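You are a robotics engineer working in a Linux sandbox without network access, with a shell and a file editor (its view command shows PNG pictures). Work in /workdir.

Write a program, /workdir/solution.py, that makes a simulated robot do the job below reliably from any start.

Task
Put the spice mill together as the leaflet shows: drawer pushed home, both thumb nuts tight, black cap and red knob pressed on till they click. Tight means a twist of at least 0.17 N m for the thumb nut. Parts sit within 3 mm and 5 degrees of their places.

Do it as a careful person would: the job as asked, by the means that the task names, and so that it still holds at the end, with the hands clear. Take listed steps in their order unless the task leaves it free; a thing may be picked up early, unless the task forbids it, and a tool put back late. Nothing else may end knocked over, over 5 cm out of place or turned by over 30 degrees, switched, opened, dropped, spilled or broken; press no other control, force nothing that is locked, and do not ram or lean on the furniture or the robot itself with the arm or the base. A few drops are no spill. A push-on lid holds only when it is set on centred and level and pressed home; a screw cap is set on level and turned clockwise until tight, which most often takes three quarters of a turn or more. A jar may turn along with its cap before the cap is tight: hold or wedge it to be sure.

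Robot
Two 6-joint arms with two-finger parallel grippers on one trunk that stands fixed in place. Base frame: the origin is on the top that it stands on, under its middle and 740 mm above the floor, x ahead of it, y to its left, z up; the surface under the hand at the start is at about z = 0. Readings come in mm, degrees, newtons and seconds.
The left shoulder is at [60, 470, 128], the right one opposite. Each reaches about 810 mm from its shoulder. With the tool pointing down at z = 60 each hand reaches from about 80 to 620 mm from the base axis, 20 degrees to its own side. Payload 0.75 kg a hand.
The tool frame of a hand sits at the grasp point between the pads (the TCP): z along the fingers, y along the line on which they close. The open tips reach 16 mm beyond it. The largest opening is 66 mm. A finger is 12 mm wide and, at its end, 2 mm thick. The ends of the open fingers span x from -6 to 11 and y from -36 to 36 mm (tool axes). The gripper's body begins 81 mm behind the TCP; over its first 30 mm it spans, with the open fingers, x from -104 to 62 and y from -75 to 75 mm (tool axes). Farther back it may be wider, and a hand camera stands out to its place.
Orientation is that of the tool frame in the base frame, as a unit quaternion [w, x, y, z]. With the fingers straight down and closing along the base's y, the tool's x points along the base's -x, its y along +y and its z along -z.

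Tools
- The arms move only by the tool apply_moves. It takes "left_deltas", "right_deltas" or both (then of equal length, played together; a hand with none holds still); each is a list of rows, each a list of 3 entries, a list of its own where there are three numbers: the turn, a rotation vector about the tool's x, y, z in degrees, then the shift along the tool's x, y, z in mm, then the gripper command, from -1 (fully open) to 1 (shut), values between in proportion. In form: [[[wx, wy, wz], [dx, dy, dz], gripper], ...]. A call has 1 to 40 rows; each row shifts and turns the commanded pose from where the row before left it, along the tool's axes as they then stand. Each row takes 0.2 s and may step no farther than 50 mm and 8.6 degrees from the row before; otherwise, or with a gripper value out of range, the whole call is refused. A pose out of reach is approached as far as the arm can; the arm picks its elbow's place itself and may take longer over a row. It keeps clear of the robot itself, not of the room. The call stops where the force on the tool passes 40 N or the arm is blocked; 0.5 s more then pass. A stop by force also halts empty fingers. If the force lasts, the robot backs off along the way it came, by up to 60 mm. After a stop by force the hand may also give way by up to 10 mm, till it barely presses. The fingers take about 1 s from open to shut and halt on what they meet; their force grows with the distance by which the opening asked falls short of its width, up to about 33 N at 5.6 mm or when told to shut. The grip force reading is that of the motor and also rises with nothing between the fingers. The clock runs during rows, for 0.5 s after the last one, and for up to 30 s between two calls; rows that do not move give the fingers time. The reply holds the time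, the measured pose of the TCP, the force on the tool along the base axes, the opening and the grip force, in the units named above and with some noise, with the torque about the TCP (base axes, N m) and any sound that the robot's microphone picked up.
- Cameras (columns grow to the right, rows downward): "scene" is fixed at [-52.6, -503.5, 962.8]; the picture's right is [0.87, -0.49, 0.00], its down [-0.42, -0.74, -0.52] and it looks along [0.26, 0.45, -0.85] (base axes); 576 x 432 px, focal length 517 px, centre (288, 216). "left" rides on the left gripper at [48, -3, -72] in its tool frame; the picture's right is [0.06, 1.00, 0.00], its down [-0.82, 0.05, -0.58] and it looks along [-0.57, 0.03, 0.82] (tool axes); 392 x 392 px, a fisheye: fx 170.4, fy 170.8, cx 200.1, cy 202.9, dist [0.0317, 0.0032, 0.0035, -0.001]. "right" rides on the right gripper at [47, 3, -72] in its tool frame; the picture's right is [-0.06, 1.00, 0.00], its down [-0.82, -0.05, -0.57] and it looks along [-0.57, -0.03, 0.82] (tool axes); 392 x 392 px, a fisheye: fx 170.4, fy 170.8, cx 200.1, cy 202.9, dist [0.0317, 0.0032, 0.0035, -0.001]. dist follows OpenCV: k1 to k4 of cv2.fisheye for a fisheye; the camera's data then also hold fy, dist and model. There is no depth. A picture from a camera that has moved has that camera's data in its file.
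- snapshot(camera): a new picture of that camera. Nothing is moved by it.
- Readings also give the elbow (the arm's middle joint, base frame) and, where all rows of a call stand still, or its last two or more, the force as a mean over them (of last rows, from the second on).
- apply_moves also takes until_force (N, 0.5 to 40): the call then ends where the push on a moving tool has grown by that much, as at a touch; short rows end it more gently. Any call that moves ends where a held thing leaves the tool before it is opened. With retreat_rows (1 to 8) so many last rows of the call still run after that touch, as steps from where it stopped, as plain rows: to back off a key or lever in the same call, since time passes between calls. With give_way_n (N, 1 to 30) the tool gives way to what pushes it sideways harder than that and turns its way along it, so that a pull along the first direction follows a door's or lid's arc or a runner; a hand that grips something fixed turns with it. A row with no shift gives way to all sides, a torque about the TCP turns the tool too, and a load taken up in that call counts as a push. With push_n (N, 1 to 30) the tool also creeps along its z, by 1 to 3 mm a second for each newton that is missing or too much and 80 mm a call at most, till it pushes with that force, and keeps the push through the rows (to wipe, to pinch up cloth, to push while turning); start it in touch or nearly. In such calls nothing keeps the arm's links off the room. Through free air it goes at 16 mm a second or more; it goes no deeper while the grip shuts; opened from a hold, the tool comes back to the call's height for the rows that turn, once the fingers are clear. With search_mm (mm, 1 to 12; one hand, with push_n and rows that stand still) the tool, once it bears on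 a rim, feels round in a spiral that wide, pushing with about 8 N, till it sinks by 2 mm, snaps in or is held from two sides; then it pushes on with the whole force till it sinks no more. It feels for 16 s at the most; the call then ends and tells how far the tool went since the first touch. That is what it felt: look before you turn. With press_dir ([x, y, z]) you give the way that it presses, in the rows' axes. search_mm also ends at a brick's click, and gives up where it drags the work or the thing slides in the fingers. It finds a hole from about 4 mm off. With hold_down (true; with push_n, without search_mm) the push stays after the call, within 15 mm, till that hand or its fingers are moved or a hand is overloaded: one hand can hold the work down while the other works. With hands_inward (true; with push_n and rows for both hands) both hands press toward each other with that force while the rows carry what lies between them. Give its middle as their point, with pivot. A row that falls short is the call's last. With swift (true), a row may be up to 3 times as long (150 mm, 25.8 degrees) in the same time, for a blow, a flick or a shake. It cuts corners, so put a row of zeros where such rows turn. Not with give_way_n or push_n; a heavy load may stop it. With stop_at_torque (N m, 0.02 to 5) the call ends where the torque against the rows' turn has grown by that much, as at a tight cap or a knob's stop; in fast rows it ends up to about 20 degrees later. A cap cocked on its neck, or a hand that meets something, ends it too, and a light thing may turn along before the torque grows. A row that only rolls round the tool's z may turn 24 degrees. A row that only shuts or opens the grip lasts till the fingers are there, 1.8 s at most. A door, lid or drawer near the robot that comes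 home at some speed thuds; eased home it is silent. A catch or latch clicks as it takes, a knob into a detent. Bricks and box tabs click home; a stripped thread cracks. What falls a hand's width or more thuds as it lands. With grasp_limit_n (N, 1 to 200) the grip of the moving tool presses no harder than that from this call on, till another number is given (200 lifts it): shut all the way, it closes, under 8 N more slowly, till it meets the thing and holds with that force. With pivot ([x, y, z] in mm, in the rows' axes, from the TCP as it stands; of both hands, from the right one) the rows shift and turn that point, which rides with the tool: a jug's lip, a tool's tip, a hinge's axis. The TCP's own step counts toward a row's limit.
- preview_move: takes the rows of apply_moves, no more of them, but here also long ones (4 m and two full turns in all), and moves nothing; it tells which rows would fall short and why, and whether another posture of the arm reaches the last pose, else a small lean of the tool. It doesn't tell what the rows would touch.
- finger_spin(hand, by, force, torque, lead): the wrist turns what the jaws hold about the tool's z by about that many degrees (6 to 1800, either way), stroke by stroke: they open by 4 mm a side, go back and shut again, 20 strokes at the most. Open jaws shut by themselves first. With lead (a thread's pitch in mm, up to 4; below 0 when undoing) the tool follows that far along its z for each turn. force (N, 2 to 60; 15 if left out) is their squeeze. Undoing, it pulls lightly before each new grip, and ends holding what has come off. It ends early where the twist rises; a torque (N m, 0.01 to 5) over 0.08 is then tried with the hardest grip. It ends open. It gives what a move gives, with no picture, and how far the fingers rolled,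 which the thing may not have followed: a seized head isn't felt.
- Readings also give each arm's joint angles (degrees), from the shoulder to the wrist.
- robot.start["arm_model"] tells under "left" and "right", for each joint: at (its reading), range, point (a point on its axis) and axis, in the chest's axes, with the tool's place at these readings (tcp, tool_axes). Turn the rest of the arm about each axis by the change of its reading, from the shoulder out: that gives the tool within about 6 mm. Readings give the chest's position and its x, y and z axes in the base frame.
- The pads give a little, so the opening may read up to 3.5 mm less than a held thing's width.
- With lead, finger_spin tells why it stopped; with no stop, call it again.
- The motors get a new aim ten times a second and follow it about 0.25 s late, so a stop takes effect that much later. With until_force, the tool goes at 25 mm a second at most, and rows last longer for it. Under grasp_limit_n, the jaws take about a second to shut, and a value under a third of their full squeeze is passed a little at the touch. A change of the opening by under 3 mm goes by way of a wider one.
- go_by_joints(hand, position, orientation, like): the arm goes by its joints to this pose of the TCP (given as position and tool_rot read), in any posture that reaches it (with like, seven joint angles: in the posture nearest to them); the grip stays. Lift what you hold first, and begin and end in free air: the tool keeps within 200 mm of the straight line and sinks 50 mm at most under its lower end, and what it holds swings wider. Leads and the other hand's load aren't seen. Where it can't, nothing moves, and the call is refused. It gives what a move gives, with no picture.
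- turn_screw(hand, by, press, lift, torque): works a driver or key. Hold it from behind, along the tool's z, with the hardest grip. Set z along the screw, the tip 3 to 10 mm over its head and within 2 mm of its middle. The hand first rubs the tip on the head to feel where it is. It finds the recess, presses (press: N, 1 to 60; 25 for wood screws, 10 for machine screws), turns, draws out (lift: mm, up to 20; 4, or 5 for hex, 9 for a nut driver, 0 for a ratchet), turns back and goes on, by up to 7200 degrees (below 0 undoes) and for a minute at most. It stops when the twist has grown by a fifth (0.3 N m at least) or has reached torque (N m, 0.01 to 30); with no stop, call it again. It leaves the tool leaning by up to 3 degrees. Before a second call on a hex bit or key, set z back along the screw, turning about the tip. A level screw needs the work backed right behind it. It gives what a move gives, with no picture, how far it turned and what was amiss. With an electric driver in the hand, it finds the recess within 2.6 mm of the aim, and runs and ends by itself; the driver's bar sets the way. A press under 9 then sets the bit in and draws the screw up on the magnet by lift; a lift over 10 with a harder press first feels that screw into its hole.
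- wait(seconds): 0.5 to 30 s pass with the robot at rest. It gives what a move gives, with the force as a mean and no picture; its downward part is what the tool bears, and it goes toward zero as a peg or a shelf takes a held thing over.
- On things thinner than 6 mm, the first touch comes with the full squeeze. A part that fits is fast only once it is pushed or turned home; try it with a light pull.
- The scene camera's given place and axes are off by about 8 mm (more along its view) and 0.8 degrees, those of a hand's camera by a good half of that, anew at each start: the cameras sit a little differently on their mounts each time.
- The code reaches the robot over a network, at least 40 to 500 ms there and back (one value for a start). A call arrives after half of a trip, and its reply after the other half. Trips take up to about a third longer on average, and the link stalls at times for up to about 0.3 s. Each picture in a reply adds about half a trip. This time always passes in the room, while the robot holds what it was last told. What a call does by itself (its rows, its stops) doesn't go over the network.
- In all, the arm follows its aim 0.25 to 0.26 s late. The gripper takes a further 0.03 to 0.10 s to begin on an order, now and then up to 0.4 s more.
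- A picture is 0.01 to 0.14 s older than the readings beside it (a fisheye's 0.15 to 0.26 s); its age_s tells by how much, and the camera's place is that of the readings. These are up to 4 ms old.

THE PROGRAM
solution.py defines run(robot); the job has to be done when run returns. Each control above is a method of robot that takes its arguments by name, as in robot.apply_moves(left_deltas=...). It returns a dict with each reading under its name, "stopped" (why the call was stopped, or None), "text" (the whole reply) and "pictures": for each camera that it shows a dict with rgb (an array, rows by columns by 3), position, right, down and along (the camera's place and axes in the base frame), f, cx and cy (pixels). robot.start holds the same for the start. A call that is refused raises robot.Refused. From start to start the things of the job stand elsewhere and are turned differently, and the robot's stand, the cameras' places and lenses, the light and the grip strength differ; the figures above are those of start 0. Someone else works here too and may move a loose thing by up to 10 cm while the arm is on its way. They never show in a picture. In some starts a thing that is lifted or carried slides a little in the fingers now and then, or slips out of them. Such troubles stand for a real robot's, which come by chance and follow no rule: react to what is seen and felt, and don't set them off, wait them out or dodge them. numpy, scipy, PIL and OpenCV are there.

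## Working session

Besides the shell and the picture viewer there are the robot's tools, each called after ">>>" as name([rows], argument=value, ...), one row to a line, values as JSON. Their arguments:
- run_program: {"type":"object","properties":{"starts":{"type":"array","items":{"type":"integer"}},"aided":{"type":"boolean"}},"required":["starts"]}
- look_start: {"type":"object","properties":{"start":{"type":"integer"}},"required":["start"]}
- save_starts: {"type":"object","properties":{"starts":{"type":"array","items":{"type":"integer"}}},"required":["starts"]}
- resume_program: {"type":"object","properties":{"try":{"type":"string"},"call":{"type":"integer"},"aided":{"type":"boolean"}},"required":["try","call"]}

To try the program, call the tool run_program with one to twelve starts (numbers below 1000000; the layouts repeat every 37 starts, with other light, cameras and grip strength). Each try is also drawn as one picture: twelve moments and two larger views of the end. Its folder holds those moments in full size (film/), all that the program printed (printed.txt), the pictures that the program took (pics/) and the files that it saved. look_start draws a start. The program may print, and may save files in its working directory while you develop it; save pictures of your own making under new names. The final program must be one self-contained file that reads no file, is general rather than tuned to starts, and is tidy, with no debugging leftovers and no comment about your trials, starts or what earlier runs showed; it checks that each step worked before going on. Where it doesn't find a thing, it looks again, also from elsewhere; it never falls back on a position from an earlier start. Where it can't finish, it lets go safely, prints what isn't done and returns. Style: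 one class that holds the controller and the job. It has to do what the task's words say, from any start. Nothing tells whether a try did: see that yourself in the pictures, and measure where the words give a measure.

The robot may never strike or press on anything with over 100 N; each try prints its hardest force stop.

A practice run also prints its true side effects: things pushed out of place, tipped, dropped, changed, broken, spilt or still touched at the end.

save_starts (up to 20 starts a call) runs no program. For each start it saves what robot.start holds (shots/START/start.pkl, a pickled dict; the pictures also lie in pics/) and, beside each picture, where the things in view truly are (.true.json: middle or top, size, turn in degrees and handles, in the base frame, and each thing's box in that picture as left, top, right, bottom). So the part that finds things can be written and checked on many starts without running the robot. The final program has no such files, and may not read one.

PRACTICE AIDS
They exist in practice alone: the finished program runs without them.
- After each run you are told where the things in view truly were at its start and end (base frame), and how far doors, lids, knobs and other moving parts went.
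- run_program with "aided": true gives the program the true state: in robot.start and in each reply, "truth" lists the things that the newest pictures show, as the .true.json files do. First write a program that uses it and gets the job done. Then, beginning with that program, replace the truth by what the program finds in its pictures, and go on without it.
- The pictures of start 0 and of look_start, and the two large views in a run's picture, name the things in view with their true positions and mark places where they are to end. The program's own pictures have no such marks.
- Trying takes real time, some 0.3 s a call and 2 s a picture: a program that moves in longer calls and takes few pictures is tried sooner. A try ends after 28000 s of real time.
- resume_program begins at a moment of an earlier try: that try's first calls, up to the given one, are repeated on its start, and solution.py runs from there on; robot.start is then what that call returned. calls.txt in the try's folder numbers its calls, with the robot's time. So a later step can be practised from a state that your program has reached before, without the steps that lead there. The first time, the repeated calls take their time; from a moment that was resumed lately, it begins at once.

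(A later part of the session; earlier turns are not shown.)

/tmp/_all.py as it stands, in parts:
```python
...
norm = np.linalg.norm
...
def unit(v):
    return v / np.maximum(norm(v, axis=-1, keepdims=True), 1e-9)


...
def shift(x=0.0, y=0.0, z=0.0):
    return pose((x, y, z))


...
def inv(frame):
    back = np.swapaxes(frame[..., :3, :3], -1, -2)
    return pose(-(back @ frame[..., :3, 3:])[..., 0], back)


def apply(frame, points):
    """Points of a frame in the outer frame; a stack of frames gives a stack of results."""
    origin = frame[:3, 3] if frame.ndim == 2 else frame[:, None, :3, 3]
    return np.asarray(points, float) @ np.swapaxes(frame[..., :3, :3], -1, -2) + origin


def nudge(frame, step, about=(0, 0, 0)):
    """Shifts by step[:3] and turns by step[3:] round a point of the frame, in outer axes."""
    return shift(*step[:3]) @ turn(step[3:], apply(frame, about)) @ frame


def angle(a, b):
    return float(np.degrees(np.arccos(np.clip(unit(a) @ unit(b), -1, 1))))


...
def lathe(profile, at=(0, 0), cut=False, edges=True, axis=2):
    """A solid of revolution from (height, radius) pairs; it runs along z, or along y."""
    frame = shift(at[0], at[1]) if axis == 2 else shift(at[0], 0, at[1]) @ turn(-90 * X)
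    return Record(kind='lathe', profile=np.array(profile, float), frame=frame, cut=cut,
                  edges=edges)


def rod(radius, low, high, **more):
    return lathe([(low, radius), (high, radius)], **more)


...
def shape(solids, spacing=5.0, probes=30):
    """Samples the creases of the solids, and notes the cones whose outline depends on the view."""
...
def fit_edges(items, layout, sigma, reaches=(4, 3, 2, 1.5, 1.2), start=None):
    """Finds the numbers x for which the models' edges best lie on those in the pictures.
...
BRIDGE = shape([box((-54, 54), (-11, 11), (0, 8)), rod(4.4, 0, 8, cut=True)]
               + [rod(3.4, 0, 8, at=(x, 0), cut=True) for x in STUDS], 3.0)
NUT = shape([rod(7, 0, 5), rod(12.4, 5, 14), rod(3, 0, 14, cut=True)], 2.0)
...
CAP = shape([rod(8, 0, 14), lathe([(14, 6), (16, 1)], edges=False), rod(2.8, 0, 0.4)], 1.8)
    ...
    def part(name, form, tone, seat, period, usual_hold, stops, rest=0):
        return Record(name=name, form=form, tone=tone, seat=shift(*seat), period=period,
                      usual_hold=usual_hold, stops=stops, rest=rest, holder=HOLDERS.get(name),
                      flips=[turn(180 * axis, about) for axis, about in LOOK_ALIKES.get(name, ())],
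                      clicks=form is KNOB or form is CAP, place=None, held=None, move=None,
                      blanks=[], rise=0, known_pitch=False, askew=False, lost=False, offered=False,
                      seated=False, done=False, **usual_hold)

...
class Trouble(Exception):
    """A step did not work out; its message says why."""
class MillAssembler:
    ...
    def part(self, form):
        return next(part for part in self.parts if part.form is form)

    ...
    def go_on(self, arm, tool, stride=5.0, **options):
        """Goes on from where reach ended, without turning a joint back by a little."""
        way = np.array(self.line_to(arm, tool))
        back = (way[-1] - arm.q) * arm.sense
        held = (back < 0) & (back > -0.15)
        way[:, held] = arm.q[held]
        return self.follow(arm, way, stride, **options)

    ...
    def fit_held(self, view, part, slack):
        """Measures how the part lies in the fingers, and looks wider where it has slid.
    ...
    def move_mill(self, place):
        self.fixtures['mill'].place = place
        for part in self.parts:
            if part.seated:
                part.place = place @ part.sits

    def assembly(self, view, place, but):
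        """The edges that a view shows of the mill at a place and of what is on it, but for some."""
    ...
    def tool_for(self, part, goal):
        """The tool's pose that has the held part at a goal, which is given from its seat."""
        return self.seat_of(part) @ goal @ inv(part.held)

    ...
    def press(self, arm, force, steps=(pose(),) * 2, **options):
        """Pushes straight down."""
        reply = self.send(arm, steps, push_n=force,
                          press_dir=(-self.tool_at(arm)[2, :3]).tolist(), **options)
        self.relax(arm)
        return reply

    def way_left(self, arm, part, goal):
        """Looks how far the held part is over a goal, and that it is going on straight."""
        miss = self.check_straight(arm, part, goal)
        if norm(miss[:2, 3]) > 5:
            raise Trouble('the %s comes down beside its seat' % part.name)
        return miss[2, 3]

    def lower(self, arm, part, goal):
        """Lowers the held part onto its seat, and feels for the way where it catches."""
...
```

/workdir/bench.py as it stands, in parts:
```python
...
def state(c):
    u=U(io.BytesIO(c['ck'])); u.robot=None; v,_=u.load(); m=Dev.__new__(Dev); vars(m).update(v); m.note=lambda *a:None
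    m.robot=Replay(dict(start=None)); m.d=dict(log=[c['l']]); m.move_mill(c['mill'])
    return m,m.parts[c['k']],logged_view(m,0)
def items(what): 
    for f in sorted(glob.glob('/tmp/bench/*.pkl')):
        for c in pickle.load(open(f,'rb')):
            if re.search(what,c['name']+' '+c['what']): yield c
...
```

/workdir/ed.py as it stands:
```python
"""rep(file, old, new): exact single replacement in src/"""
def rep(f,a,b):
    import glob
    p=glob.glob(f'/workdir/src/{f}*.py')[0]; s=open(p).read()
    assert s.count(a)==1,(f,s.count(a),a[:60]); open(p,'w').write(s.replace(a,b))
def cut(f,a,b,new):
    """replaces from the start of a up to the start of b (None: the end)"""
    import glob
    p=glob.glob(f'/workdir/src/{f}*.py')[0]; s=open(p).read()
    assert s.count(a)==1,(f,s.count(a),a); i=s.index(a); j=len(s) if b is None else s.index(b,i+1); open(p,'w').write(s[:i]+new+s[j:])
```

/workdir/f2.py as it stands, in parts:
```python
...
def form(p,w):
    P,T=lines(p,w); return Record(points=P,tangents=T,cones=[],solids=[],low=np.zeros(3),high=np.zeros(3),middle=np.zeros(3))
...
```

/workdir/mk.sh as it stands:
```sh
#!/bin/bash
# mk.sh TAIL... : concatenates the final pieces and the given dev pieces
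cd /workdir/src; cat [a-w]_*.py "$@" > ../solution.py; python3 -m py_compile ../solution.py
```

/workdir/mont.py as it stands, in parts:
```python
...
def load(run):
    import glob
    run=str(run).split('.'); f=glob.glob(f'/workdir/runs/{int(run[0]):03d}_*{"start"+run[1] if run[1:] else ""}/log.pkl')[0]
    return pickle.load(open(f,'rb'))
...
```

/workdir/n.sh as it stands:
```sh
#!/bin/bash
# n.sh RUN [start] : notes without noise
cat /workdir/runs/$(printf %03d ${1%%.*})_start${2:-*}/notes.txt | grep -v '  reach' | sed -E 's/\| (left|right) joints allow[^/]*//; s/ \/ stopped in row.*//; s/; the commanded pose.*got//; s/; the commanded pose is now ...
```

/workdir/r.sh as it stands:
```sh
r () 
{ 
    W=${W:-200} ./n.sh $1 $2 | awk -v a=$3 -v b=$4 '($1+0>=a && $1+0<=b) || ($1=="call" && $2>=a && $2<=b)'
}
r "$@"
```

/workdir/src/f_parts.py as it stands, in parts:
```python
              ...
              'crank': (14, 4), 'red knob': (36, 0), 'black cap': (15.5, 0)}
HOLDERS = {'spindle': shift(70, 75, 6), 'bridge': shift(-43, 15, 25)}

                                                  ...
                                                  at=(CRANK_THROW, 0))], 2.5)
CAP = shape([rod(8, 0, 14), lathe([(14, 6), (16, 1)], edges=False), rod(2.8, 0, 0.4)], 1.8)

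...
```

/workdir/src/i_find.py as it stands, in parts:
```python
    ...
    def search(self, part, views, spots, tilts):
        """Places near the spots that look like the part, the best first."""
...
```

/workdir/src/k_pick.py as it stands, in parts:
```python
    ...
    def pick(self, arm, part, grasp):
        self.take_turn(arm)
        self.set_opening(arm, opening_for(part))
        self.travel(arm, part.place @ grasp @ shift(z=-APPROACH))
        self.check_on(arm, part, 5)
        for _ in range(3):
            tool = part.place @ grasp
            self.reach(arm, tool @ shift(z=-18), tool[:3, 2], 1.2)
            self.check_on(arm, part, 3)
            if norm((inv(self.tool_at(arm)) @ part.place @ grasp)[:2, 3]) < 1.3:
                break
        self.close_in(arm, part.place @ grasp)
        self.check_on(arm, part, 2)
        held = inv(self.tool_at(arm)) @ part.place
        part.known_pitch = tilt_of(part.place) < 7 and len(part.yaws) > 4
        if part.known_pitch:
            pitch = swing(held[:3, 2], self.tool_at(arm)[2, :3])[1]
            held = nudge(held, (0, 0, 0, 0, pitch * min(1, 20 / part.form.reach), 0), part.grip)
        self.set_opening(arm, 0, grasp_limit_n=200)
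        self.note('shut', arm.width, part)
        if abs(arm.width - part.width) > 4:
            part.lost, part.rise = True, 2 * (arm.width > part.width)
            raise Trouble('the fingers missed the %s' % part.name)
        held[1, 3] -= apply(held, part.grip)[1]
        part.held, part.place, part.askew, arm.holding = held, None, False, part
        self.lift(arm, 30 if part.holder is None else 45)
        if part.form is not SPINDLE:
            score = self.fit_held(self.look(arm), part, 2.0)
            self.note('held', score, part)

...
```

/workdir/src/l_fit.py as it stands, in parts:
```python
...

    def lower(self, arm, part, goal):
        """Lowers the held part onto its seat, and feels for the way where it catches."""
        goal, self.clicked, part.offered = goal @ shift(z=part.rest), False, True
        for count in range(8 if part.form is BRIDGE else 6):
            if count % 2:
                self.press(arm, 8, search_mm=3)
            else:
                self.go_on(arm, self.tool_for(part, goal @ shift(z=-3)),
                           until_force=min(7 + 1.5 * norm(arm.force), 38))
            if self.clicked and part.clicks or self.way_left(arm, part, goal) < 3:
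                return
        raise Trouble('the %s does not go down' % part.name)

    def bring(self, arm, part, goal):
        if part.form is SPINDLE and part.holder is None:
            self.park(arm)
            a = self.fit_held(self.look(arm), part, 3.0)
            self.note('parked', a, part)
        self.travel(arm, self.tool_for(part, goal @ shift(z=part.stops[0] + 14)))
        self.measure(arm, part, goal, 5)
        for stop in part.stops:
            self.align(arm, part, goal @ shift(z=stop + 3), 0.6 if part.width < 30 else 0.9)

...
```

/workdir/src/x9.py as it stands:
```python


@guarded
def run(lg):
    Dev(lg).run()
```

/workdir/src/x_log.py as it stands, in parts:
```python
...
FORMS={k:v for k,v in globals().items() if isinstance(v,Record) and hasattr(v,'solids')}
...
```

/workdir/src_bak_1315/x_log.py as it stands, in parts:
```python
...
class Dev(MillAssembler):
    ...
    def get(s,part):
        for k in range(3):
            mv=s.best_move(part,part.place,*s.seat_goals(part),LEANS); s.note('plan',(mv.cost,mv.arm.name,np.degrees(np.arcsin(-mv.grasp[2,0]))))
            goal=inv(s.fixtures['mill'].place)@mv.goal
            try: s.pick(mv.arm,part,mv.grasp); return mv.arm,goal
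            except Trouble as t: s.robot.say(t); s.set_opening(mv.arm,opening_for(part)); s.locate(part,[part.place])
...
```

View /workdir/v/a.png

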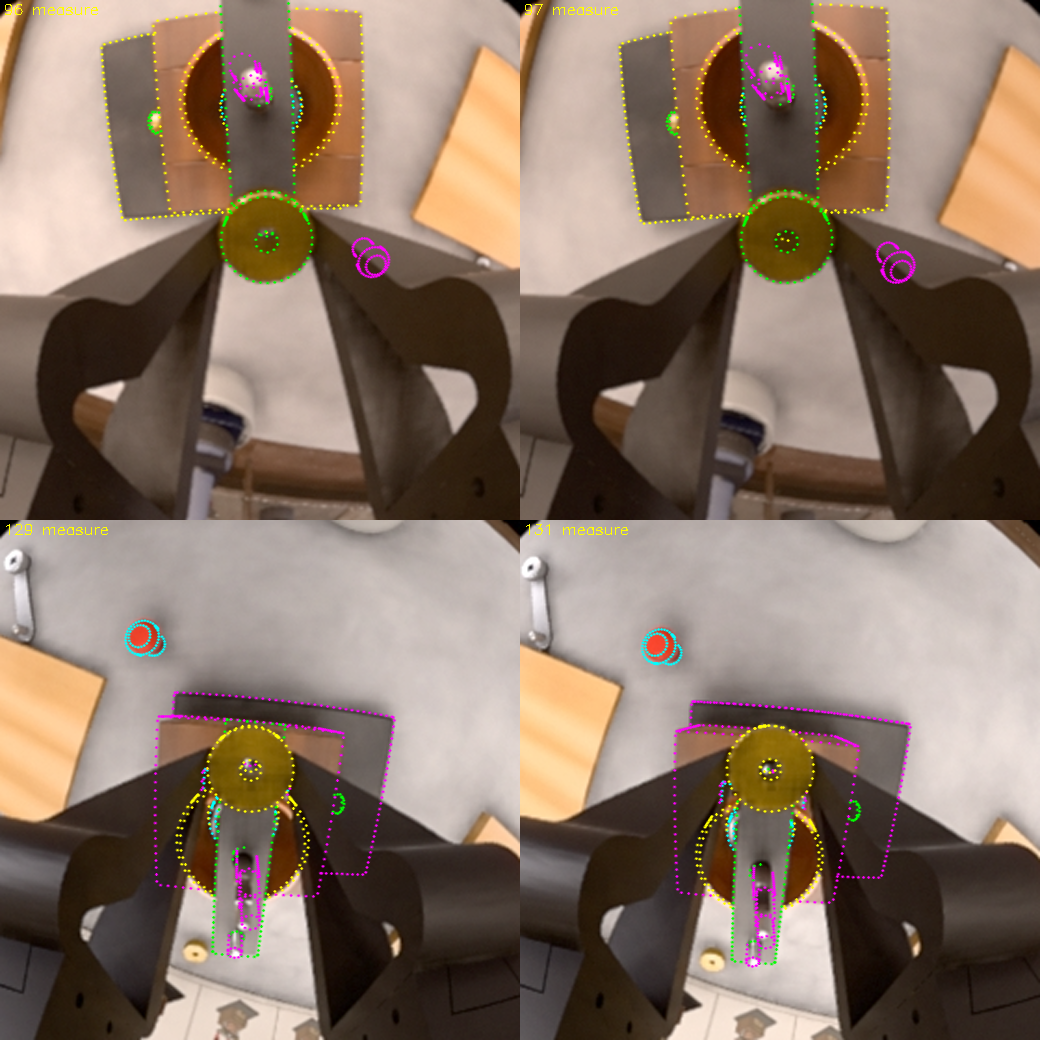

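```bash
cd /workdir; python3 bench.py 043; sed -n '/def home_in/,/^    def [a-z_]*(.*):$/p' src/h_survey.py src/i_find.py | head -40; cat > b_mill.py <<'EOF'
from bench import *
def rel(m,v,l,p): return apply(inv(m.fixtures['mill'].place)@v.camera@l['shapes'][-1][1],p.form.middle)
def truth_of(c,est): return min((np.array(a.split(),float) for a in re.findall(r'true\[(.*?)\]',c['line'])),key=lambda e:norm(e-est),default=None)
if __name__=='__main__':
  for c in items('(nut|spacer) measure'):
    if (c['run'],c['i']) not in [('43.35',i) for i in(94,95,96,97,128,129,130,131)]+[('43.34',i) for i in (138,141,142,152)]: continue
    m,p,v=state(c); l=c['l']; v.arm.holding=p; p.held=l['mount']@l['shapes'][-1][1]; p.place=None
    M=l['camera']@[q for k,q in l['shapes'] if k=='MILL'][0]; m.move_mill(M); e=rel(m,v,l,p); tr=truth_of(c,e)
    edges=m.assembly(v,M,[]); back=inv(v.camera); res=[]
    for a in (-6,-3,0,3,6):
      for b in (-6,-3,0,3,6):
        for z in (-4,0,4):
          f=fit_edges([(v,edges,())],lambda x:[back@nudge(M,x,70*Z)],5*np.array([2,2,2,.5,.5,.7]),(4,3,2,1.5,1.2),[0,0,z,a,b,0])
          m.fixtures['mill'].place=nudge(M,f.x,70*Z); res.append((f.score,(rel(m,v,l,p)-tr).round(1),f.x.round(1)))
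    res.sort(key=lambda r:-r[0]); print(c['run'],c['i'],re.search(r'measure \S+ (\S+)',c['line'])[1],(e-tr).round(1),'| best %.2f'%res[0][0],*res[0][1:],'| %.2f'%res[8][0],res[8][1])
EOF
python3 b_mill.py
```

```text
043_start29 141; 043_start33 166; 043_start34 170; 043_start35 152; 043_start36 139; 043_start5 146;     def home_in(self, views, form, place, spread, blur, tries=500):
        """Random search round a place, narrowing; spread is for shifts and turns."""
        for scale in (1.0, 0.55, 0.3):
            steps = self.random.normal(size=(tries, 6)) * spread * scale
            steps[0] = 0
            middle, turns = apply(place, form.middle), rot(steps[:, 3:])
            places = pose(middle + steps[:, :3] - turns @ middle, turns) @ place
            scores = self.support(views, form, places, round(max(0.7, blur * scale), 1))
            place = places[scores.argmax()]
        return place, scores.max()

    @staticmethod
    def nearest_views(views, point, count):
43.34 138 0.26 [0.1 0.3 5.2] | best 0.26 [0.1 0.3 5.2] [-0. -0.  0. -0. -0. -0.] | 0.26 [0.1 0.2 5.3]
43.34 141 0.28 [0.4 0.2 6. ] | best 0.28 [0.4 0.2 6. ] [ 0. -0.  0.  0. -0. -0.] | 0.28 [0.4 0.2 6. ]
43.34 142 0.32 [-0.7  0.1  6.1] | best 0.33 [-0.7  0.1  6. ] [ 0. -0.  0. -0. -0. -0.] | 0.32 [-0.7  0.1  6.1]
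43.34 152 0.33 [-1.   0.1  5. ] | best 0.33 [-1.   0.1  5. ] [ 0. -0.  0. -0. -0.  0.] | 0.33 [-1.   0.1  5. ]
43.35 94 0.35 [ 3.2 -0.9 -4. ] | best 0.35 [ 2.6 -1.  -3.8] [-0.1 -0.1 -0.   0.1 -0.2  0. ] | 0.35 [ 3.  -0.9 -4. ]
43.35 95 0.33 [ 2.8 -1.3 -3.4] | best 0.33 [ 2.9 -1.2 -3.4] [ 0.  0. -0. -0.  0. -0.] | 0.33 [ 2.8 -1.3 -3.4]
43.35 96 0.33 [ 3.1 -1.  -3.7] | best 0.33 [ 3.1 -1.  -3.7] [-0. -0.  0. -0.  0. -0.] | 0.33 [ 3.1 -1.  -3.7]
43.35 97 0.32 [ 2.9 -1.3 -3.1] | best 0.32 [ 2.9 -1.3 -3.1] [-0.  0.  0.  0. -0.  0.] | 0.32 [ 2.9 -1.3 -3.1]
43.35 128 0.32 [-3.3 -1.8 -1.8] | best 0.32 [-3.3 -1.8 -1.9] [ 0.  0.  0. -0. -0. -0.] | 0.32 [-3.3 -1.8 -1.8]
43.35 129 0.27 [-5.3 -1.5 -2.5] | best 0.29 [ 1.2 -1.8 -0.4] [ 2.4  1.3 -3.9 -0.6  2.4  0.2] | 0.28 [-5.4 -1.4 -2.2]
43.35 130 0.28 [-6.8 -1.3 -1.7] | best 0.29 [ 1.  -2.3  0.1] [ 3.   1.5 -4.  -0.5  2.9  0.6] | 0.28 [-6.8 -1.1 -1.7]
43.35 131 0.30 [ 1.5 -2.2  0.3] | best 0.35 [ 1.9 -1.6  0.1] [ 0.  -0.  -0.  -0.3  0.1 -0.2] | 0.35 [ 1.9 -1.7  0.1]
```

```bash
cd /workdir; cat > b_err.py <<'EOF'
from b_mill import *
import collections
R=collections.defaultdict(list)
for c in items('(burr|hopper|bridge|nut|spacer|crank|knob|cap) measure'):
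    l=c['l']; M=[q for k,q in l['shapes'] if k=='MILL'][0]; H=l['shapes'][-1][1]; form=FORMS[l['shapes'][-1][0]]
    e=apply(inv(M)@H,form.middle); tr=truth_of(c,e)
    if tr is None or norm(e-tr)>12: continue
    ray=unit(e-inv(M)[:3,3]); el=angle(ray,-Z); side=unit(np.cross(ray,Z)); fwd=np.cross(Z,side)
    R[c['name'],c['run'],c['k']].append((el,(e-tr)@fwd,(e-tr)@side,(e-tr)[2],float(re.search(r'measure \S+ (\S+)',c['line'])[1])))
rows=[(k[0],k[1],*np.median(v,0)) for k,v in R.items()]
pickle.dump(rows,open('/tmp/rows.pkl','wb'))
for names in (['thumb nut'],['spacer','black cap'],['red knob'],['crank','bridge'],['ring burr','hopper']):
  print(names)
  for lo,hi in ((0,12),(12,22),(22,32),(32,45),(45,80)):
    a=np.array([r[2:] for r in rows if r[0] in names and lo<=r[2]<hi])
    if len(a): print('  ',lo,hi,len(a),'mean',a[:,1:4].mean(0).round(1),'sd',a[:,1:4].std(0).round(1),'maxlat %.1f maxz %.1f'%(norm(a[:,1:3],axis=1).max(),np.abs(a[:,3]).max()),'score %.2f'%a[:,4].mean())
EOF
python3 b_err.py
```

```text
['thumb nut']
   0 12 12 mean [ 0.5  0.3 -0.9] sd [0.7 0.6 1.2] maxlat 1.7 maxz 2.5 score 0.35
   12 22 7 mean [ 0.6 -0.2 -0.8] sd [0.7 0.7 1. ] maxlat 1.7 maxz 2.3 score 0.32
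   22 32 15 mean [-0.2  0.2  0.3] sd [1.3 1.  1.2] maxlat 3.2 maxz 2.6 score 0.33
   32 45 18 mean [-0.6  0.1  0.4] sd [0.8 0.8 1.4] maxlat 2.6 maxz 3.9 score 0.34
   45 80 9 mean [ 0.  -0.4  0.4] sd [1.2 1.  0.6] maxlat 2.5 maxz 1.2 score 0.29
['spacer', 'black cap']
   0 12 6 mean [0.4 0.4 1.8] sd [0.8 0.5 2.3] maxlat 1.6 maxz 5.9 score 0.36
   12 22 7 mean [ 1.4  0.1 -1.5] sd [0.9 0.9 2.4] maxlat 3.3 maxz 6.2 score 0.31
   22 32 6 mean [ 1.2  0.6 -2.5] sd [0.9 0.6 1.2] maxlat 3.3 maxz 4.2 score 0.34
   32 45 16 mean [ 1.3  0.  -1.7] sd [1.4 1.  1.7] maxlat 3.7 maxz 4.3 score 0.31
   45 80 22 mean [ 1.3 -0.3 -0.5] sd [1.5 0.9 1.2] maxlat 4.1 maxz 2.5 score 0.31
['red knob']
   0 12 6 mean [ 0.8 -0.3 -0.5] sd [1.4 0.5 2. ] maxlat 3.2 maxz 4.5 score 0.35
   12 22 8 mean [ 0.1 -0.2  1.1] sd [0.9 1.2 1.2] maxlat 2.7 maxz 2.3 score 0.34
   22 32 6 mean [ 0.5 -0.4  0.8] sd [1.6 1.  0.9] maxlat 2.9 maxz 2.2 score 0.36
   32 45 3 mean [ 1.3  0.3 -0.7] sd [0.6 0.8 0.5] maxlat 1.9 maxz 1.3 score 0.30
   45 80 6 mean [ 1.   0.4 -0.5] sd [1.  1.1 1. ] maxlat 2.9 maxz 1.7 score 0.31
['crank', 'bridge']
   0 12 7 mean [-0.  -0.5  0.3] sd [0.8 1.3 0.4] maxlat 2.6 maxz 0.8 score 0.33
   12 22 15 mean [-0.2 -0.1  0.6] sd [1.  0.9 1.7] maxlat 2.3 maxz 4.2 score 0.36
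   22 32 23 mean [-0.5  0.2  0.9] sd [1.  0.8 0.8] maxlat 2.4 maxz 2.9 score 0.36
   32 45 13 mean [ 0.1 -0.1  0.7] sd [1.3 1.3 1.1] maxlat 5.1 maxz 3.1 score 0.37
   45 80 5 mean [ 0.3 -0.1 -0. ] sd [1.1 0.8 0.7] maxlat 2.6 maxz 1.0 score 0.34
['ring burr', 'hopper']
   0 12 11 mean [0.2 0.1 0.3] sd [0.6 0.6 0.7] maxlat 2.0 maxz 1.6 score 0.32
   12 22 28 mean [ 0.1 -0.1  0.6] sd [0.5 0.7 1.1] maxlat 1.8 maxz 3.3 score 0.30
   22 32 20 mean [-0.1 -0.1  0.1] sd [0.7 0.6 0.6] maxlat 2.1 maxz 1.6 score 0.36
   32 45 11 mean [-0.4  0.4  0.9] sd [0.5 0.6 0.6] maxlat 1.6 maxz 2.0 score 0.32
   45 80 1 mean [-1.3  0.6  0.1] sd [0. 0. 0.] maxlat 1.4 maxz 0.1 score 0.32
```

```bash
cd /workdir; W=170 bash r.sh 43 29 205 240; cat > b_chk.py <<'EOF'
from bench import *
import collections
R=collections.defaultdict(list)
for c in items(' check'):
    l=c['l']; m=re.search(r'@\[(.*?)\].*err\[(.*?)\]',c['line'])
    if not m: continue
    at,e=(np.array(x.split(),float) for x in m.groups())
    if norm(e)>20: continue
    ray=at-l['camera'][:3,3]; R[c['name'],c['run']].append((e@unit(ray),e[2],norm(ray)))
G=collections.defaultdict(list)
for k,v in R.items(): G[k[0]].append(v[-1])
for k,v in G.items(): v=np.array(v); print(k.ljust(10),len(v),'along, z, dist',np.median(v,0).round(1),'sd',v.std(0).round(1))
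rows=pickle.load(open('/tmp/rows.pkl','rb'))
for n in G:
    a=np.array([r[2:] for r in rows if r[0]==n])
    if len(a): el=np.radians(a[:,0]); al=a[:,1]*np.sin(el)-a[:,3]*np.cos(el); print(n,len(a),'held along',np.median(al).round(1),al.std().round(1),'across',np.median(a[:,1]*np.cos(el)+a[:,3]*np.sin(el)).round(1))
EOF
python3 b_chk.py
```

```text
205 p68 369s spindle measure 0.08 0.31 [0.9 0.51 0.11] [0.17 0.42 0.03] held[ 2.7 -0. 11.1] ax[0.1 0.2] true[ 0.4 2.1 150. ] y175 t1
212 p69 379s spindle measure 0.08 0.33 [-0.4 -0.63 1. ] [-0.15 0.35 0.03] held[ 2.7 -0. 10.5] ax[0.1 0.2] true[ 1.3 2.3 151. ] y175 t1
216 p70 385s spindle measure 0.07 0.30 [ 0.79 0.23 -0.69] [0.16 0.18 0.13] held[ 2.7 -0. 10.5] ax[0.1 0.2] true[ 1.3 2.3 149. ] y175 t1
 call 217 {'until_force': np.float64(12.305421755148219)} STOP r10: FORCE
218 p71 388s spindle measure 0.05 0.33 [-0.47 2.73 3.93] [-0.73 1.42 -0.2 ] held[ 2.7 -0. 10.8] ax[0.1 0.2] true[ 1.5 1.3 117. ] y174 t1
 call 219 {'push_n': 8, 'search_mm': 3} / the left tool went since the first touch: [0.0, 0.7, -2.4]
221 p72 407s spindle measure 0.09 0.32 [-1.94 5.33 -3.02] [ 0.36 1.74 -0.36] held[ 2.7 -0. 15.3] ax[0.1 0.2] true[ 1.7 0.3 117. ] y171 t1
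221 p72 407s TROUBLE the spindle comes down beside its seat
225 p73 415s spindle parked 0.18 held[ 2.8 0.1 14.8] ax[-0.2 0.5] 
227 p74 420s spindle measure 0.16 0.31 [-2.05 -0.4 51.81] [-1.2 0.95 -0.29] held[ 2.9 0.1 15.8] ax[-0.2 0.5] true[ 0.9 -0.8 171. ] y-9 t3
234 p75 428s spindle measure 0.23 0.31 [1.15 1.23 0.16] [0.36 0.42 0.29] held[ 2.9 0.1 16.2] ax[-0.2 0.5] true[ 2.9 -0.5 158. ] y-9 t1
238 p76 433s spindle measure 0.23 0.33 [ 0.25 -0.34 0.75] [ 0.03 0.01 -0.02] held[ 2.9 0.1 16.1] ax[-0.2 0.5] true[ 1.1 -1.8 158. ] y-9 t1
240 p77 436s spindle measure 0.24 0.34 [2.18 1.34 1.41] [-0.3 -0.43 0.06] held[ 2.9 0.1 16.4] ax[-0.2 0.5] true[ 1.7 0.3 120. ] y-9 t1
drawer     37 along, z, dist [ -1.7   1.  107.7] sd [2.2 0.9 5.2]
ring burr  37 along, z, dist [ -0.3   1.  103.8] sd [1.7 1.5 5.1]
spindle    35 along, z, dist [ -4.    6.  116.7] sd [3.9 3.5 5.3]
hopper     35 along, z, dist [ -0.5   0.  105.1] sd [2.3 0.7 5. ]
bridge     34 along, z, dist [ 0.2  0.  93. ] sd [1.6 0.7 4.5]
thumb nut  33 along, z, dist [ 1.3  0.  95.4] sd [2.3 1.4 6. ]
spacer     29 along, z, dist [ 0.3  0.  95.2] sd [3.1 1.  6.3]
crank      29 along, z, dist [-0.3  1.  96.6] sd [ 2.6  1.3 14.7]
red knob   29 along, z, dist [-0.6  1.  97.8] sd [1.6 0.8 5.8]
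black cap  28 along, z, dist [ 1.7 -1.  94.5] sd [3.3 1.1 5.8]
ring burr 36 held along -0.0 0.9 across -0.0
hopper 35 held along -0.9 0.8 across 0.3
bridge 34 held along -0.7 0.7 across -0.1
thumb nut 62 held along -0.1 1.4 across 0.2
spacer 29 held along -0.0 1.7 across 0.4
crank 29 held along -0.5 1.9 across 0.1
red knob 29 held along 0.1 1.6 across 0.4
black cap 28 held along 3.1 1.5 across 0.0
```

```bash
cd /workdir; cat > b_cap.py <<'EOF'
from b_mill import *
C=[c for c in items('cap measure')][::2]
for r,h,r2 in ((8,14,6),(7.75,14,6),(7.5,14,6),(7.75,13.3,6),(7.75,14.7,6)):
    form=shape([rod(r,0,h),lathe([(h,r2),(16,1)],edges=False),rod(2.8,0,0.4)],1.8); form.middle=CAP.middle; out=[]
    for c in C:
        m,p,v=state(c); l=c['l']; v.arm.holding=p; p.held=l['mount']@l['shapes'][-1][1]; p.place=None; p.form=form; p.usual_fit=0; p.known_pitch=True
        M=[q for k,q in l['shapes'] if k=='MILL'][0]
        for _ in range(4): s=m.fit_held(v,p,1.0)
        e=apply(inv(M)@inv(l['mount'])@p.held,CAP.middle); tr=truth_of(c,e)
        if tr is not None: ray=unit(e-inv(M)[:3,3]); out.append((s,(e-tr)@ray,norm(np.cross(e-tr,ray))))
    o=np.array(out); print(r,h,len(o),o.mean(0).round(3),o.std(0).round(2))
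EOF
python3 b_cap.py
```

```text
8 14 66 [0.38 3.1  1.45] [0.09 1.83 0.89]
7.75 14 66 [0.38 1.8  1.47] [0.09 1.83 0.9 ]
7.5 14 66 [0.36 1.11 1.5 ] [0.09 1.72 0.91]
7.75 13.3 66 [0.37 0.9  1.56] [0.09 1.9  0.92]
7.75 14.7 66 [0.38 2.92 1.44] [0.08 1.94 0.91]
```

```bash
cd /workdir; cat > /tmp/e.py <<'EOF'
from ed import *
rep('f_','CAP = shape([rod(8, 0, 14), lathe([(14, 6), (16, 1)], edges=False), rod(2.8, 0, 0.4)], 1.8)','CAP = shape([rod(7.7, 0, 13.3), lathe([(13.3, 6), (16, 1)], edges=False), rod(2.8, 0, 0.4)], 1.8)')
rep('f_',"HOLDERS = ","LEEWAY = {'hopper': 7.5, 'bridge': 7.5, 'spacer': 10, 'crank': 7.5, 'red knob': 7.5, 'black cap': 5}\nHOLDERS = ")
cut('l_','    def lower(','    def bring','''    def lower(self, arm, part, goal):
        """Lowers the held part onto its seat, and feels for the way where it catches.

        The eye judges height poorly, so a part that will sink no more is given its leeway.
        """
        goal, self.clicked, part.offered = goal @ shift(z=part.rest), False, True
        margins = [1.8 if part.form is NUT else 3, 3, 3] + [LEEWAY.get(part.name, 3)] * 3
        for count, margin in enumerate(margins + margins[-2:] * (part.form is BRIDGE)):
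            if count % 2:
                self.press(arm, 8, search_mm=3)
            else:
                self.go_on(arm, self.tool_for(part, goal @ shift(z=-3)),
                           until_force=min(7 + 1.5 * norm(arm.force), 38))
            if self.clicked and part.clicks or self.way_left(arm, part, goal) < margin:
                return
        raise Trouble('the %s does not go down' % part.name)

''')
rep('g_','''        for _ in range(3):
            self.go_on(arm, tool)
            short''','''        for limit in (35, 15, 15):
            self.go_on(arm, tool, until_force=limit)
            short''')
EOF
PYTHONPATH=. python3 /tmp/e.py; ./mk.sh x_log.py x9.py; W=230 bash r.sh 43 36 505 520;  W=200 bash r.sh 43 36 228 250; W=200 bash r.sh 43 36 655 690 | cut -c1-150
```

```text
505 p128 783s recentre [-4.12 -0.28 -2.42] [-1.2 1.01 2.36]
506 p128 785s recentre [-1.2 1.01 2.36] [-1.54 0.06 -2.17]
507 p129 785s thumb nut inspect 0.46 [ 0.63 -1.66 4.34 -0.05 0.2 0.36] true[-42.3 -0.7 142. ] y-57 t0 true[ 41.8 0.2 147. ] y-84 t0
509 p129 788s recentre [ 1.93 1.86 -4.92] [ 1.6 1.1 -2.61]
510 p129 789s recentre [ 1.6 1.1 -2.61] [ 0.5 0.34 -0.23]
511 p129 792s stroke 120.00 False 23.00 [ 2.17 2. -0.12]
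 call 513 {'stop_at_torque': 0.12, 'grasp_limit_n': 12} STOP r6: the held thing left the tool
513 p129 797s stroke 120.00 True 0.00 [19.07 -3.99 -4.35]
516 p129 800s recentre [-19.5 6.23 2.67] [-7.4 2.44 2.44]
517 p129 802s recentre [-7.4 2.44 2.44] [-1.56 -0.47 -1.64]
518 p130 802s thumb nut inspect 0.39 [ 0.57 -1.38 4.27 -0.53 0.27 0.17] true[-42.3 0.4 142. ] y-58 t0 true[ 42.3 -0.3 147. ] y-151 t0
520 p130 804s recentre [-0.41 -0.11 -3.18] [-0.07 1.13 1.63]
229 p74 352s hopper held 0.61 held[2.7 0.1 9.1] ax[10. 0.3] 
 call 230 {} STOP r8: the held thing left the tool
230 p74 354s TROUBLE the hopper slipped out of the fingers
236 p75 361s hopper first 0.21 @[484. 280.3 26.1] t89.2 err[-9. -5. -1.] T78
238 p76 364s hopper second 0.49 @[497. 280.5 29.2] t77.2 err[ 4. -4. 2.] T78
238 p76 364s plan 5.85 left True -45.00
240 p77 372s hopper check 0.45 @[497.8 278.8 27.1] t77.5 err[ 5. -6. 0.] T78
244 p78 376s hopper check 0.50 @[497.8 279.3 27. ] t77.5 err[ 5. -6. -0.] T78
245 p78 378s close_in [0.29 0.52 0.77]
247 p79 379s hopper check 0.57 @[497.9 279.1 27.3] t77.5 err[ 5. -6. 0.] T78
248 p79 380s hopper shut 57.30 @[497.9 279.1 27.3] t77.5 err[ 5. -6. 0.] T78
250 p80 382s hopper held 0.50 held[ 4.8 0. 10.8] ax[40.9 -0. ] 
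655 p153 996s crank check 0.34 @[ 440.6 -114.5 11.8] t2.4 err[ 1. -6. 1.] T0 y-1
656 p153 997s crank shut 21.00 @[ 440.6 -114.5 11.8] t2.4 err[ 1. -6. 1.] T0 y-1
657 p153 999s TROUBLE the crank slipped out of the fingers
 call 658 go_by_joints {} STOP stopped (right hand): the held thing left the tool | stopped (right hand): the held thing left the tool; the commanded 
660 p153 1003s stance 1.03 right [-0. -0. -1.] [-1. 0. -0.]
667 p155 1010s straddle [-1.01 -0.13 15.95]
668 p155 1012s close_in [-0.28 0.68 1.1 ]
670 p155 1014s pinched 4.90 [1.4 5.3 0.8]
675 p156 1021s crank first 0.32 @[ 445.5 -125. 12.4] t5.5 err[ 4. -5. 1.] T0 y-2
677 p157 1027s crank second 0.40 @[ 445.4 -124.8 14.2] t0.7 err[ 3. -5. 3.] T0 y-0
677 p157 1027s plan 0.72 right True -0.00
680 p158 1033s crank check 0.38 @[ 443.8 -126.3 12.2] t1.5 err[ 2. -6. 1.] T0 y-0
684 p159 1036s crank check 0.33 @[ 443.5 -125.8 11.3] t1.6 err[ 1. -6. 0.] T0 y-0
685 p159 1038s close_in [0.47 0.63 1.47]
687 p160 1039s crank check 0.35 @[ 442.9 -124.6 10.6] t2.4 err[ 1. -5. -0.] T0 y0
688 p160 1040s crank shut 20.80 @[ 442.9 -124.6 10.6] t2.4 err[ 1. -5. -0.] T0 y0
690 p161 1042s crank held 0.30 held[ 4.3 -0.1 10.4] ax[-0. 0.4] 
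```

```bash
cd /workdir; cat > fo.py <<'EOF'
from off import *
d=load(sys.argv[1]); a,b=int(sys.argv[2]),int(sys.argv[3])
for k,(n,kw,r,dt,tag) in enumerate(d['calls'],1):
    if a<=k<=b and n!='snapshot':
        h=kw.get('hand') or [x[:-7] for x in kw if x.endswith('_deltas')][0]; rows=kw.get(h+'_deltas',[])
        print(k,n[:5],h,len(rows),'roll %.0f'%sum(x[0][2] for x in rows),'sh',np.sum([x[1] for x in rows] or [[0,0,0]],0).round(1),np.round(r[h+'_position'],1),'F',np.round(r[h+'_wrist_force']),r[h+'_width'],np.round(r[h+'_joint angles']).astype(int)[[0,1,3,4,5,6]])
EOF
python3 fo.py 43.36 474 520; W=120 ./n.sh 43 36 | grep stance
```

```text
474 apply right 3 roll -1 sh [ 4.5 -2.4  6.3] [212.5  29.  169.3] F [ 4. 13.  2.] 32.5 [ 75  35  49  -4  96 109]
476 apply right 5 roll 0 sh [ 0.9 -1.  16.9] [212.1  28.3 151.2] F [ 5. 16.  3.] 32.5 [ 75  35  53  -4  92 110]
477 go_by right 0 roll 0 sh [0 0 0] [211.9  28.6 150.9] F [ 2.  2. -1.] 32.5 [ 75  35  53  -4  92 110]
478 apply right 4 roll -60 sh [0. 0. 0.] [213.4  28.  152.1] F [-1. -5. -5.] 32.7 [75 35 53 -5 92 50]
479 apply right 7 roll 120 sh [0. 0. 0.] [205.2  33.7 152.4] F [ 3. 16.  0.] 21.8 [ 76  35  53  -4  91 169]
480 go_by right 0 roll 0 sh [0 0 0] [205.3  33.8 152.3] F [ 0.  0. -1.] 21.8 [ 76  35  53  -4  91 169]
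481 apply right 4 roll -60 sh [0. 0. 0.] [202.9  34.4 152.6] F [2. 8. 3.] 32.1 [ 76  35  53  -4  91 110]
482 apply right 3 roll 0 sh [-8.5 -1.3 -2.9] [209.9  29.2 150.9] F [ 2.  8. -1.] 32.2 [ 75  35  53  -4  92 109]
483 apply right 2 roll 1 sh [-2.4  3.7 -1.1] [211.2  28.6 154.2] F [-3. -7. -5.] 32.3 [ 75  35  53  -5  92 109]
484 apply right 3 roll 0 sh [-1.6 -0.4  9.4] [211.4  28.8 152.2] F [ -4. -10.  -3.] 32.3 [ 75  35  53  -5  92 110]
486 apply right 4 roll -63 sh [0. 0. 0.] [214.8  29.  151.8] F [2. 7. 2.] 32.0 [75 35 53 -5 91 48]
487 apply right 3 roll -1 sh [  4.8  -0.4 -12.8] [212.5  26.5 154.8] F [ 4. 16.  3.] 32.1 [75 34 54 -5 91 47]
488 apply right 2 roll -1 sh [6.2 0.6 1. ] [207.6  24.  154.8] F [ 4. 15.  2.] 32.1 [76 34 55 -6 92 47]
489 apply right 7 roll 120 sh [0. 0. 0.] [202.6  26.9 154.3] F [ 4. 19.  1.] 22.8 [ 76  33  55  -6  91 166]
490 apply right 6 roll -119 sh [0. 0. 0.] [206.   23.6 155.5] F [ 3. 13.  2.] 32.0 [76 33 55 -6 92 48]
491 apply right 4 roll -1 sh [ 0.3  4.  15.6] [206.7  26.8 152.1] F [-0.  2.  3.] 31.9 [76 34 55 -6 91 47]
492 apply right 7 roll 120 sh [0. 0. 0.] [203.2  24.9 149.1] F [-3. -9. -0.] 22.5 [ 76  34  55  -5  91 167]
493 apply right 6 roll -120 sh [0. 0. 0.] [204.8  26.7 148. ] F [-1. -5. -1.] 31.4 [76 34 55 -5 91 48]
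494 apply right 4 roll -0 sh [ -1.5  -2.7 -18.1] [205.4  26.1 156.2] F [ 4. 16.  2.] 31.4 [76 34 55 -6 92 47]
495 apply right 4 roll -0 sh [ 1.8  0.1 21. ] [206.1  24.9 151.9] F [0. 0. 3.] 31.4 [76 34 55 -5 92 47]
496 apply right 7 roll 120 sh [0. 0. 0.] [203.   24.3 147.8] F [0. 6. 6.] 23.7 [ 76  34  56  -5  91 166]
497 apply right 6 roll -119 sh [0. 0. 0.] [211.7  24.4 147.9] F [ 0. -5. -2.] 32.3 [75 34 56 -6 91 49]
498 apply right 4 roll -2 sh [  1.5   0.8 -19. ] [205.5  23.8 152.3] F [ 1.  6. -2.] 31.9 [76 34 56 -5 91 46]
499 apply right 7 roll 120 sh [0. 0. 0.] [201.6  24.5 153.5] F [1. 7. 0.] 22.8 [ 76  33  55  -5  92 165]
500 apply right 6 roll -118 sh [0. 0. 0.] [203.6  24.4 154.7] F [ 4. 13.  1.] 31.9 [76 33 55 -5 91 48]
501 apply right 3 roll -0 sh [-3.7  0.8 14.3] [206.1  25.8 151.7] F [ -4. -12.  -4.] 31.9 [76 34 55 -6 91 47]
502 apply right 7 roll 120 sh [0. 0. 0.] [201.8  24.4 150.4] F [-4. -7.  1.] 22.8 [ 76  34  55  -5  92 167]
503 go_by right 0 roll 0 sh [0 0 0] [201.7  24.5 150.3] F [ 1.  4. -1.] 22.8 [ 76  34  55  -5  92 167]
504 apply right 4 roll -60 sh [0. 0. 0.] [201.6  24.8 150.5] F [ 1.  5. -0.] 31.5 [ 76  34  55  -5  92 107]
505 apply right 3 roll 0 sh [ -4.2   4.  -11. ] [204.4  26.1 155.4] F [ 2.  8. -1.] 31.5 [ 76  34  55  -6  91 107]
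506 apply right 4 roll 0 sh [ 1.3 -3.4 21.8] [204.6  25.1 150.6] F [-1.  0.  2.] 31.5 [ 76  34  55  -5  91 107]
508 apply right 4 roll -62 sh [0. 0. 0.] [204.1  24.  147.9] F [ -2. -10.  -3.] 31.5 [76 34 55 -5 91 46]
509 apply right 4 roll -1 sh [  2.6  -1.3 -15.9] [203.8  23.3 150.1] F [ 3. 10.  0.] 31.5 [76 33 56 -5 91 45]
510 apply right 2 roll -0 sh [ 1.4 -0.2 -2.2] [202.5  22.5 152.4] F [ 3. 16.  1.] 31.5 [76 32 57 -6 90 45]
511 apply right 7 roll 120 sh [0. 0. 0.] [201.3  24.8 152.6] F [ 4. 14.  0.] 23.0 [ 76  32  58  -6  89 164]
512 apply right 6 roll -119 sh [0. 0. 0.] [202.2  20.  153.9] F [ 0.  1. -3.] 31.9 [76 32 58 -6 90 46]
513 apply right 7 roll 120 sh [0. 0. 0.] [183.   27.8 155.6] F [1. 5. 2.] 0.0 [ 78  32  58  -5  89 115]
514 go_by right 0 roll 0 sh [0 0 0] [182.9  27.9 155.6] F [ 0.  3. -1.] 0.0 [ 78  32  58  -5  89 115]
515 apply right 2 roll -10 sh [0. 0. 0.] [182.5  28.2 155.4] F [2. 9. 1.] 32.2 [ 78  32  58  -5  89 105]
516 apply right 4 roll 1 sh [-12.6   3.3   8.7] [194.8  24.5 155. ] F [ -2. -11.  -4.] 32.2 [ 77  32  57  -5  90 105]
517 apply right 3 roll 1 sh [-6.3 -1.3  5.9] [200.8  21.6 150.9] F [1. 4. 3.] 32.2 [ 76  32  58  -6  90 105]
519 apply right 4 roll -61 sh [0. 0. 0.] [200.5  20.4 149. ] F [ -3. -12.  -3.] 32.2 [76 32 58 -6 90 44]
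520 apply right 3 roll -0 sh [ -0.4  -1.  -15.4] [200.8  21.9 153.9] F [ 2. 11. -0.] 32.2 [76 32 58 -6 90 44]
130 p51 233s stance 0.42 left [-0. 0.17 -0.98] [-0. -0.98 -0.17]
337 p105 504s stance 1.85 right [-0. 0. -1.] [ 1. -0. 0.]
468 p125 722s stance 2.67 right [-0.07 0. -1. ] [ 1. -0. -0.07]
623 p147 963s stance 0.67 right [-0. 0. -1.] [-1. 0. -0.]
660 p153 1003s stance 1.03 right [-0. -0. -1.] [-1. 0. -0.]
```

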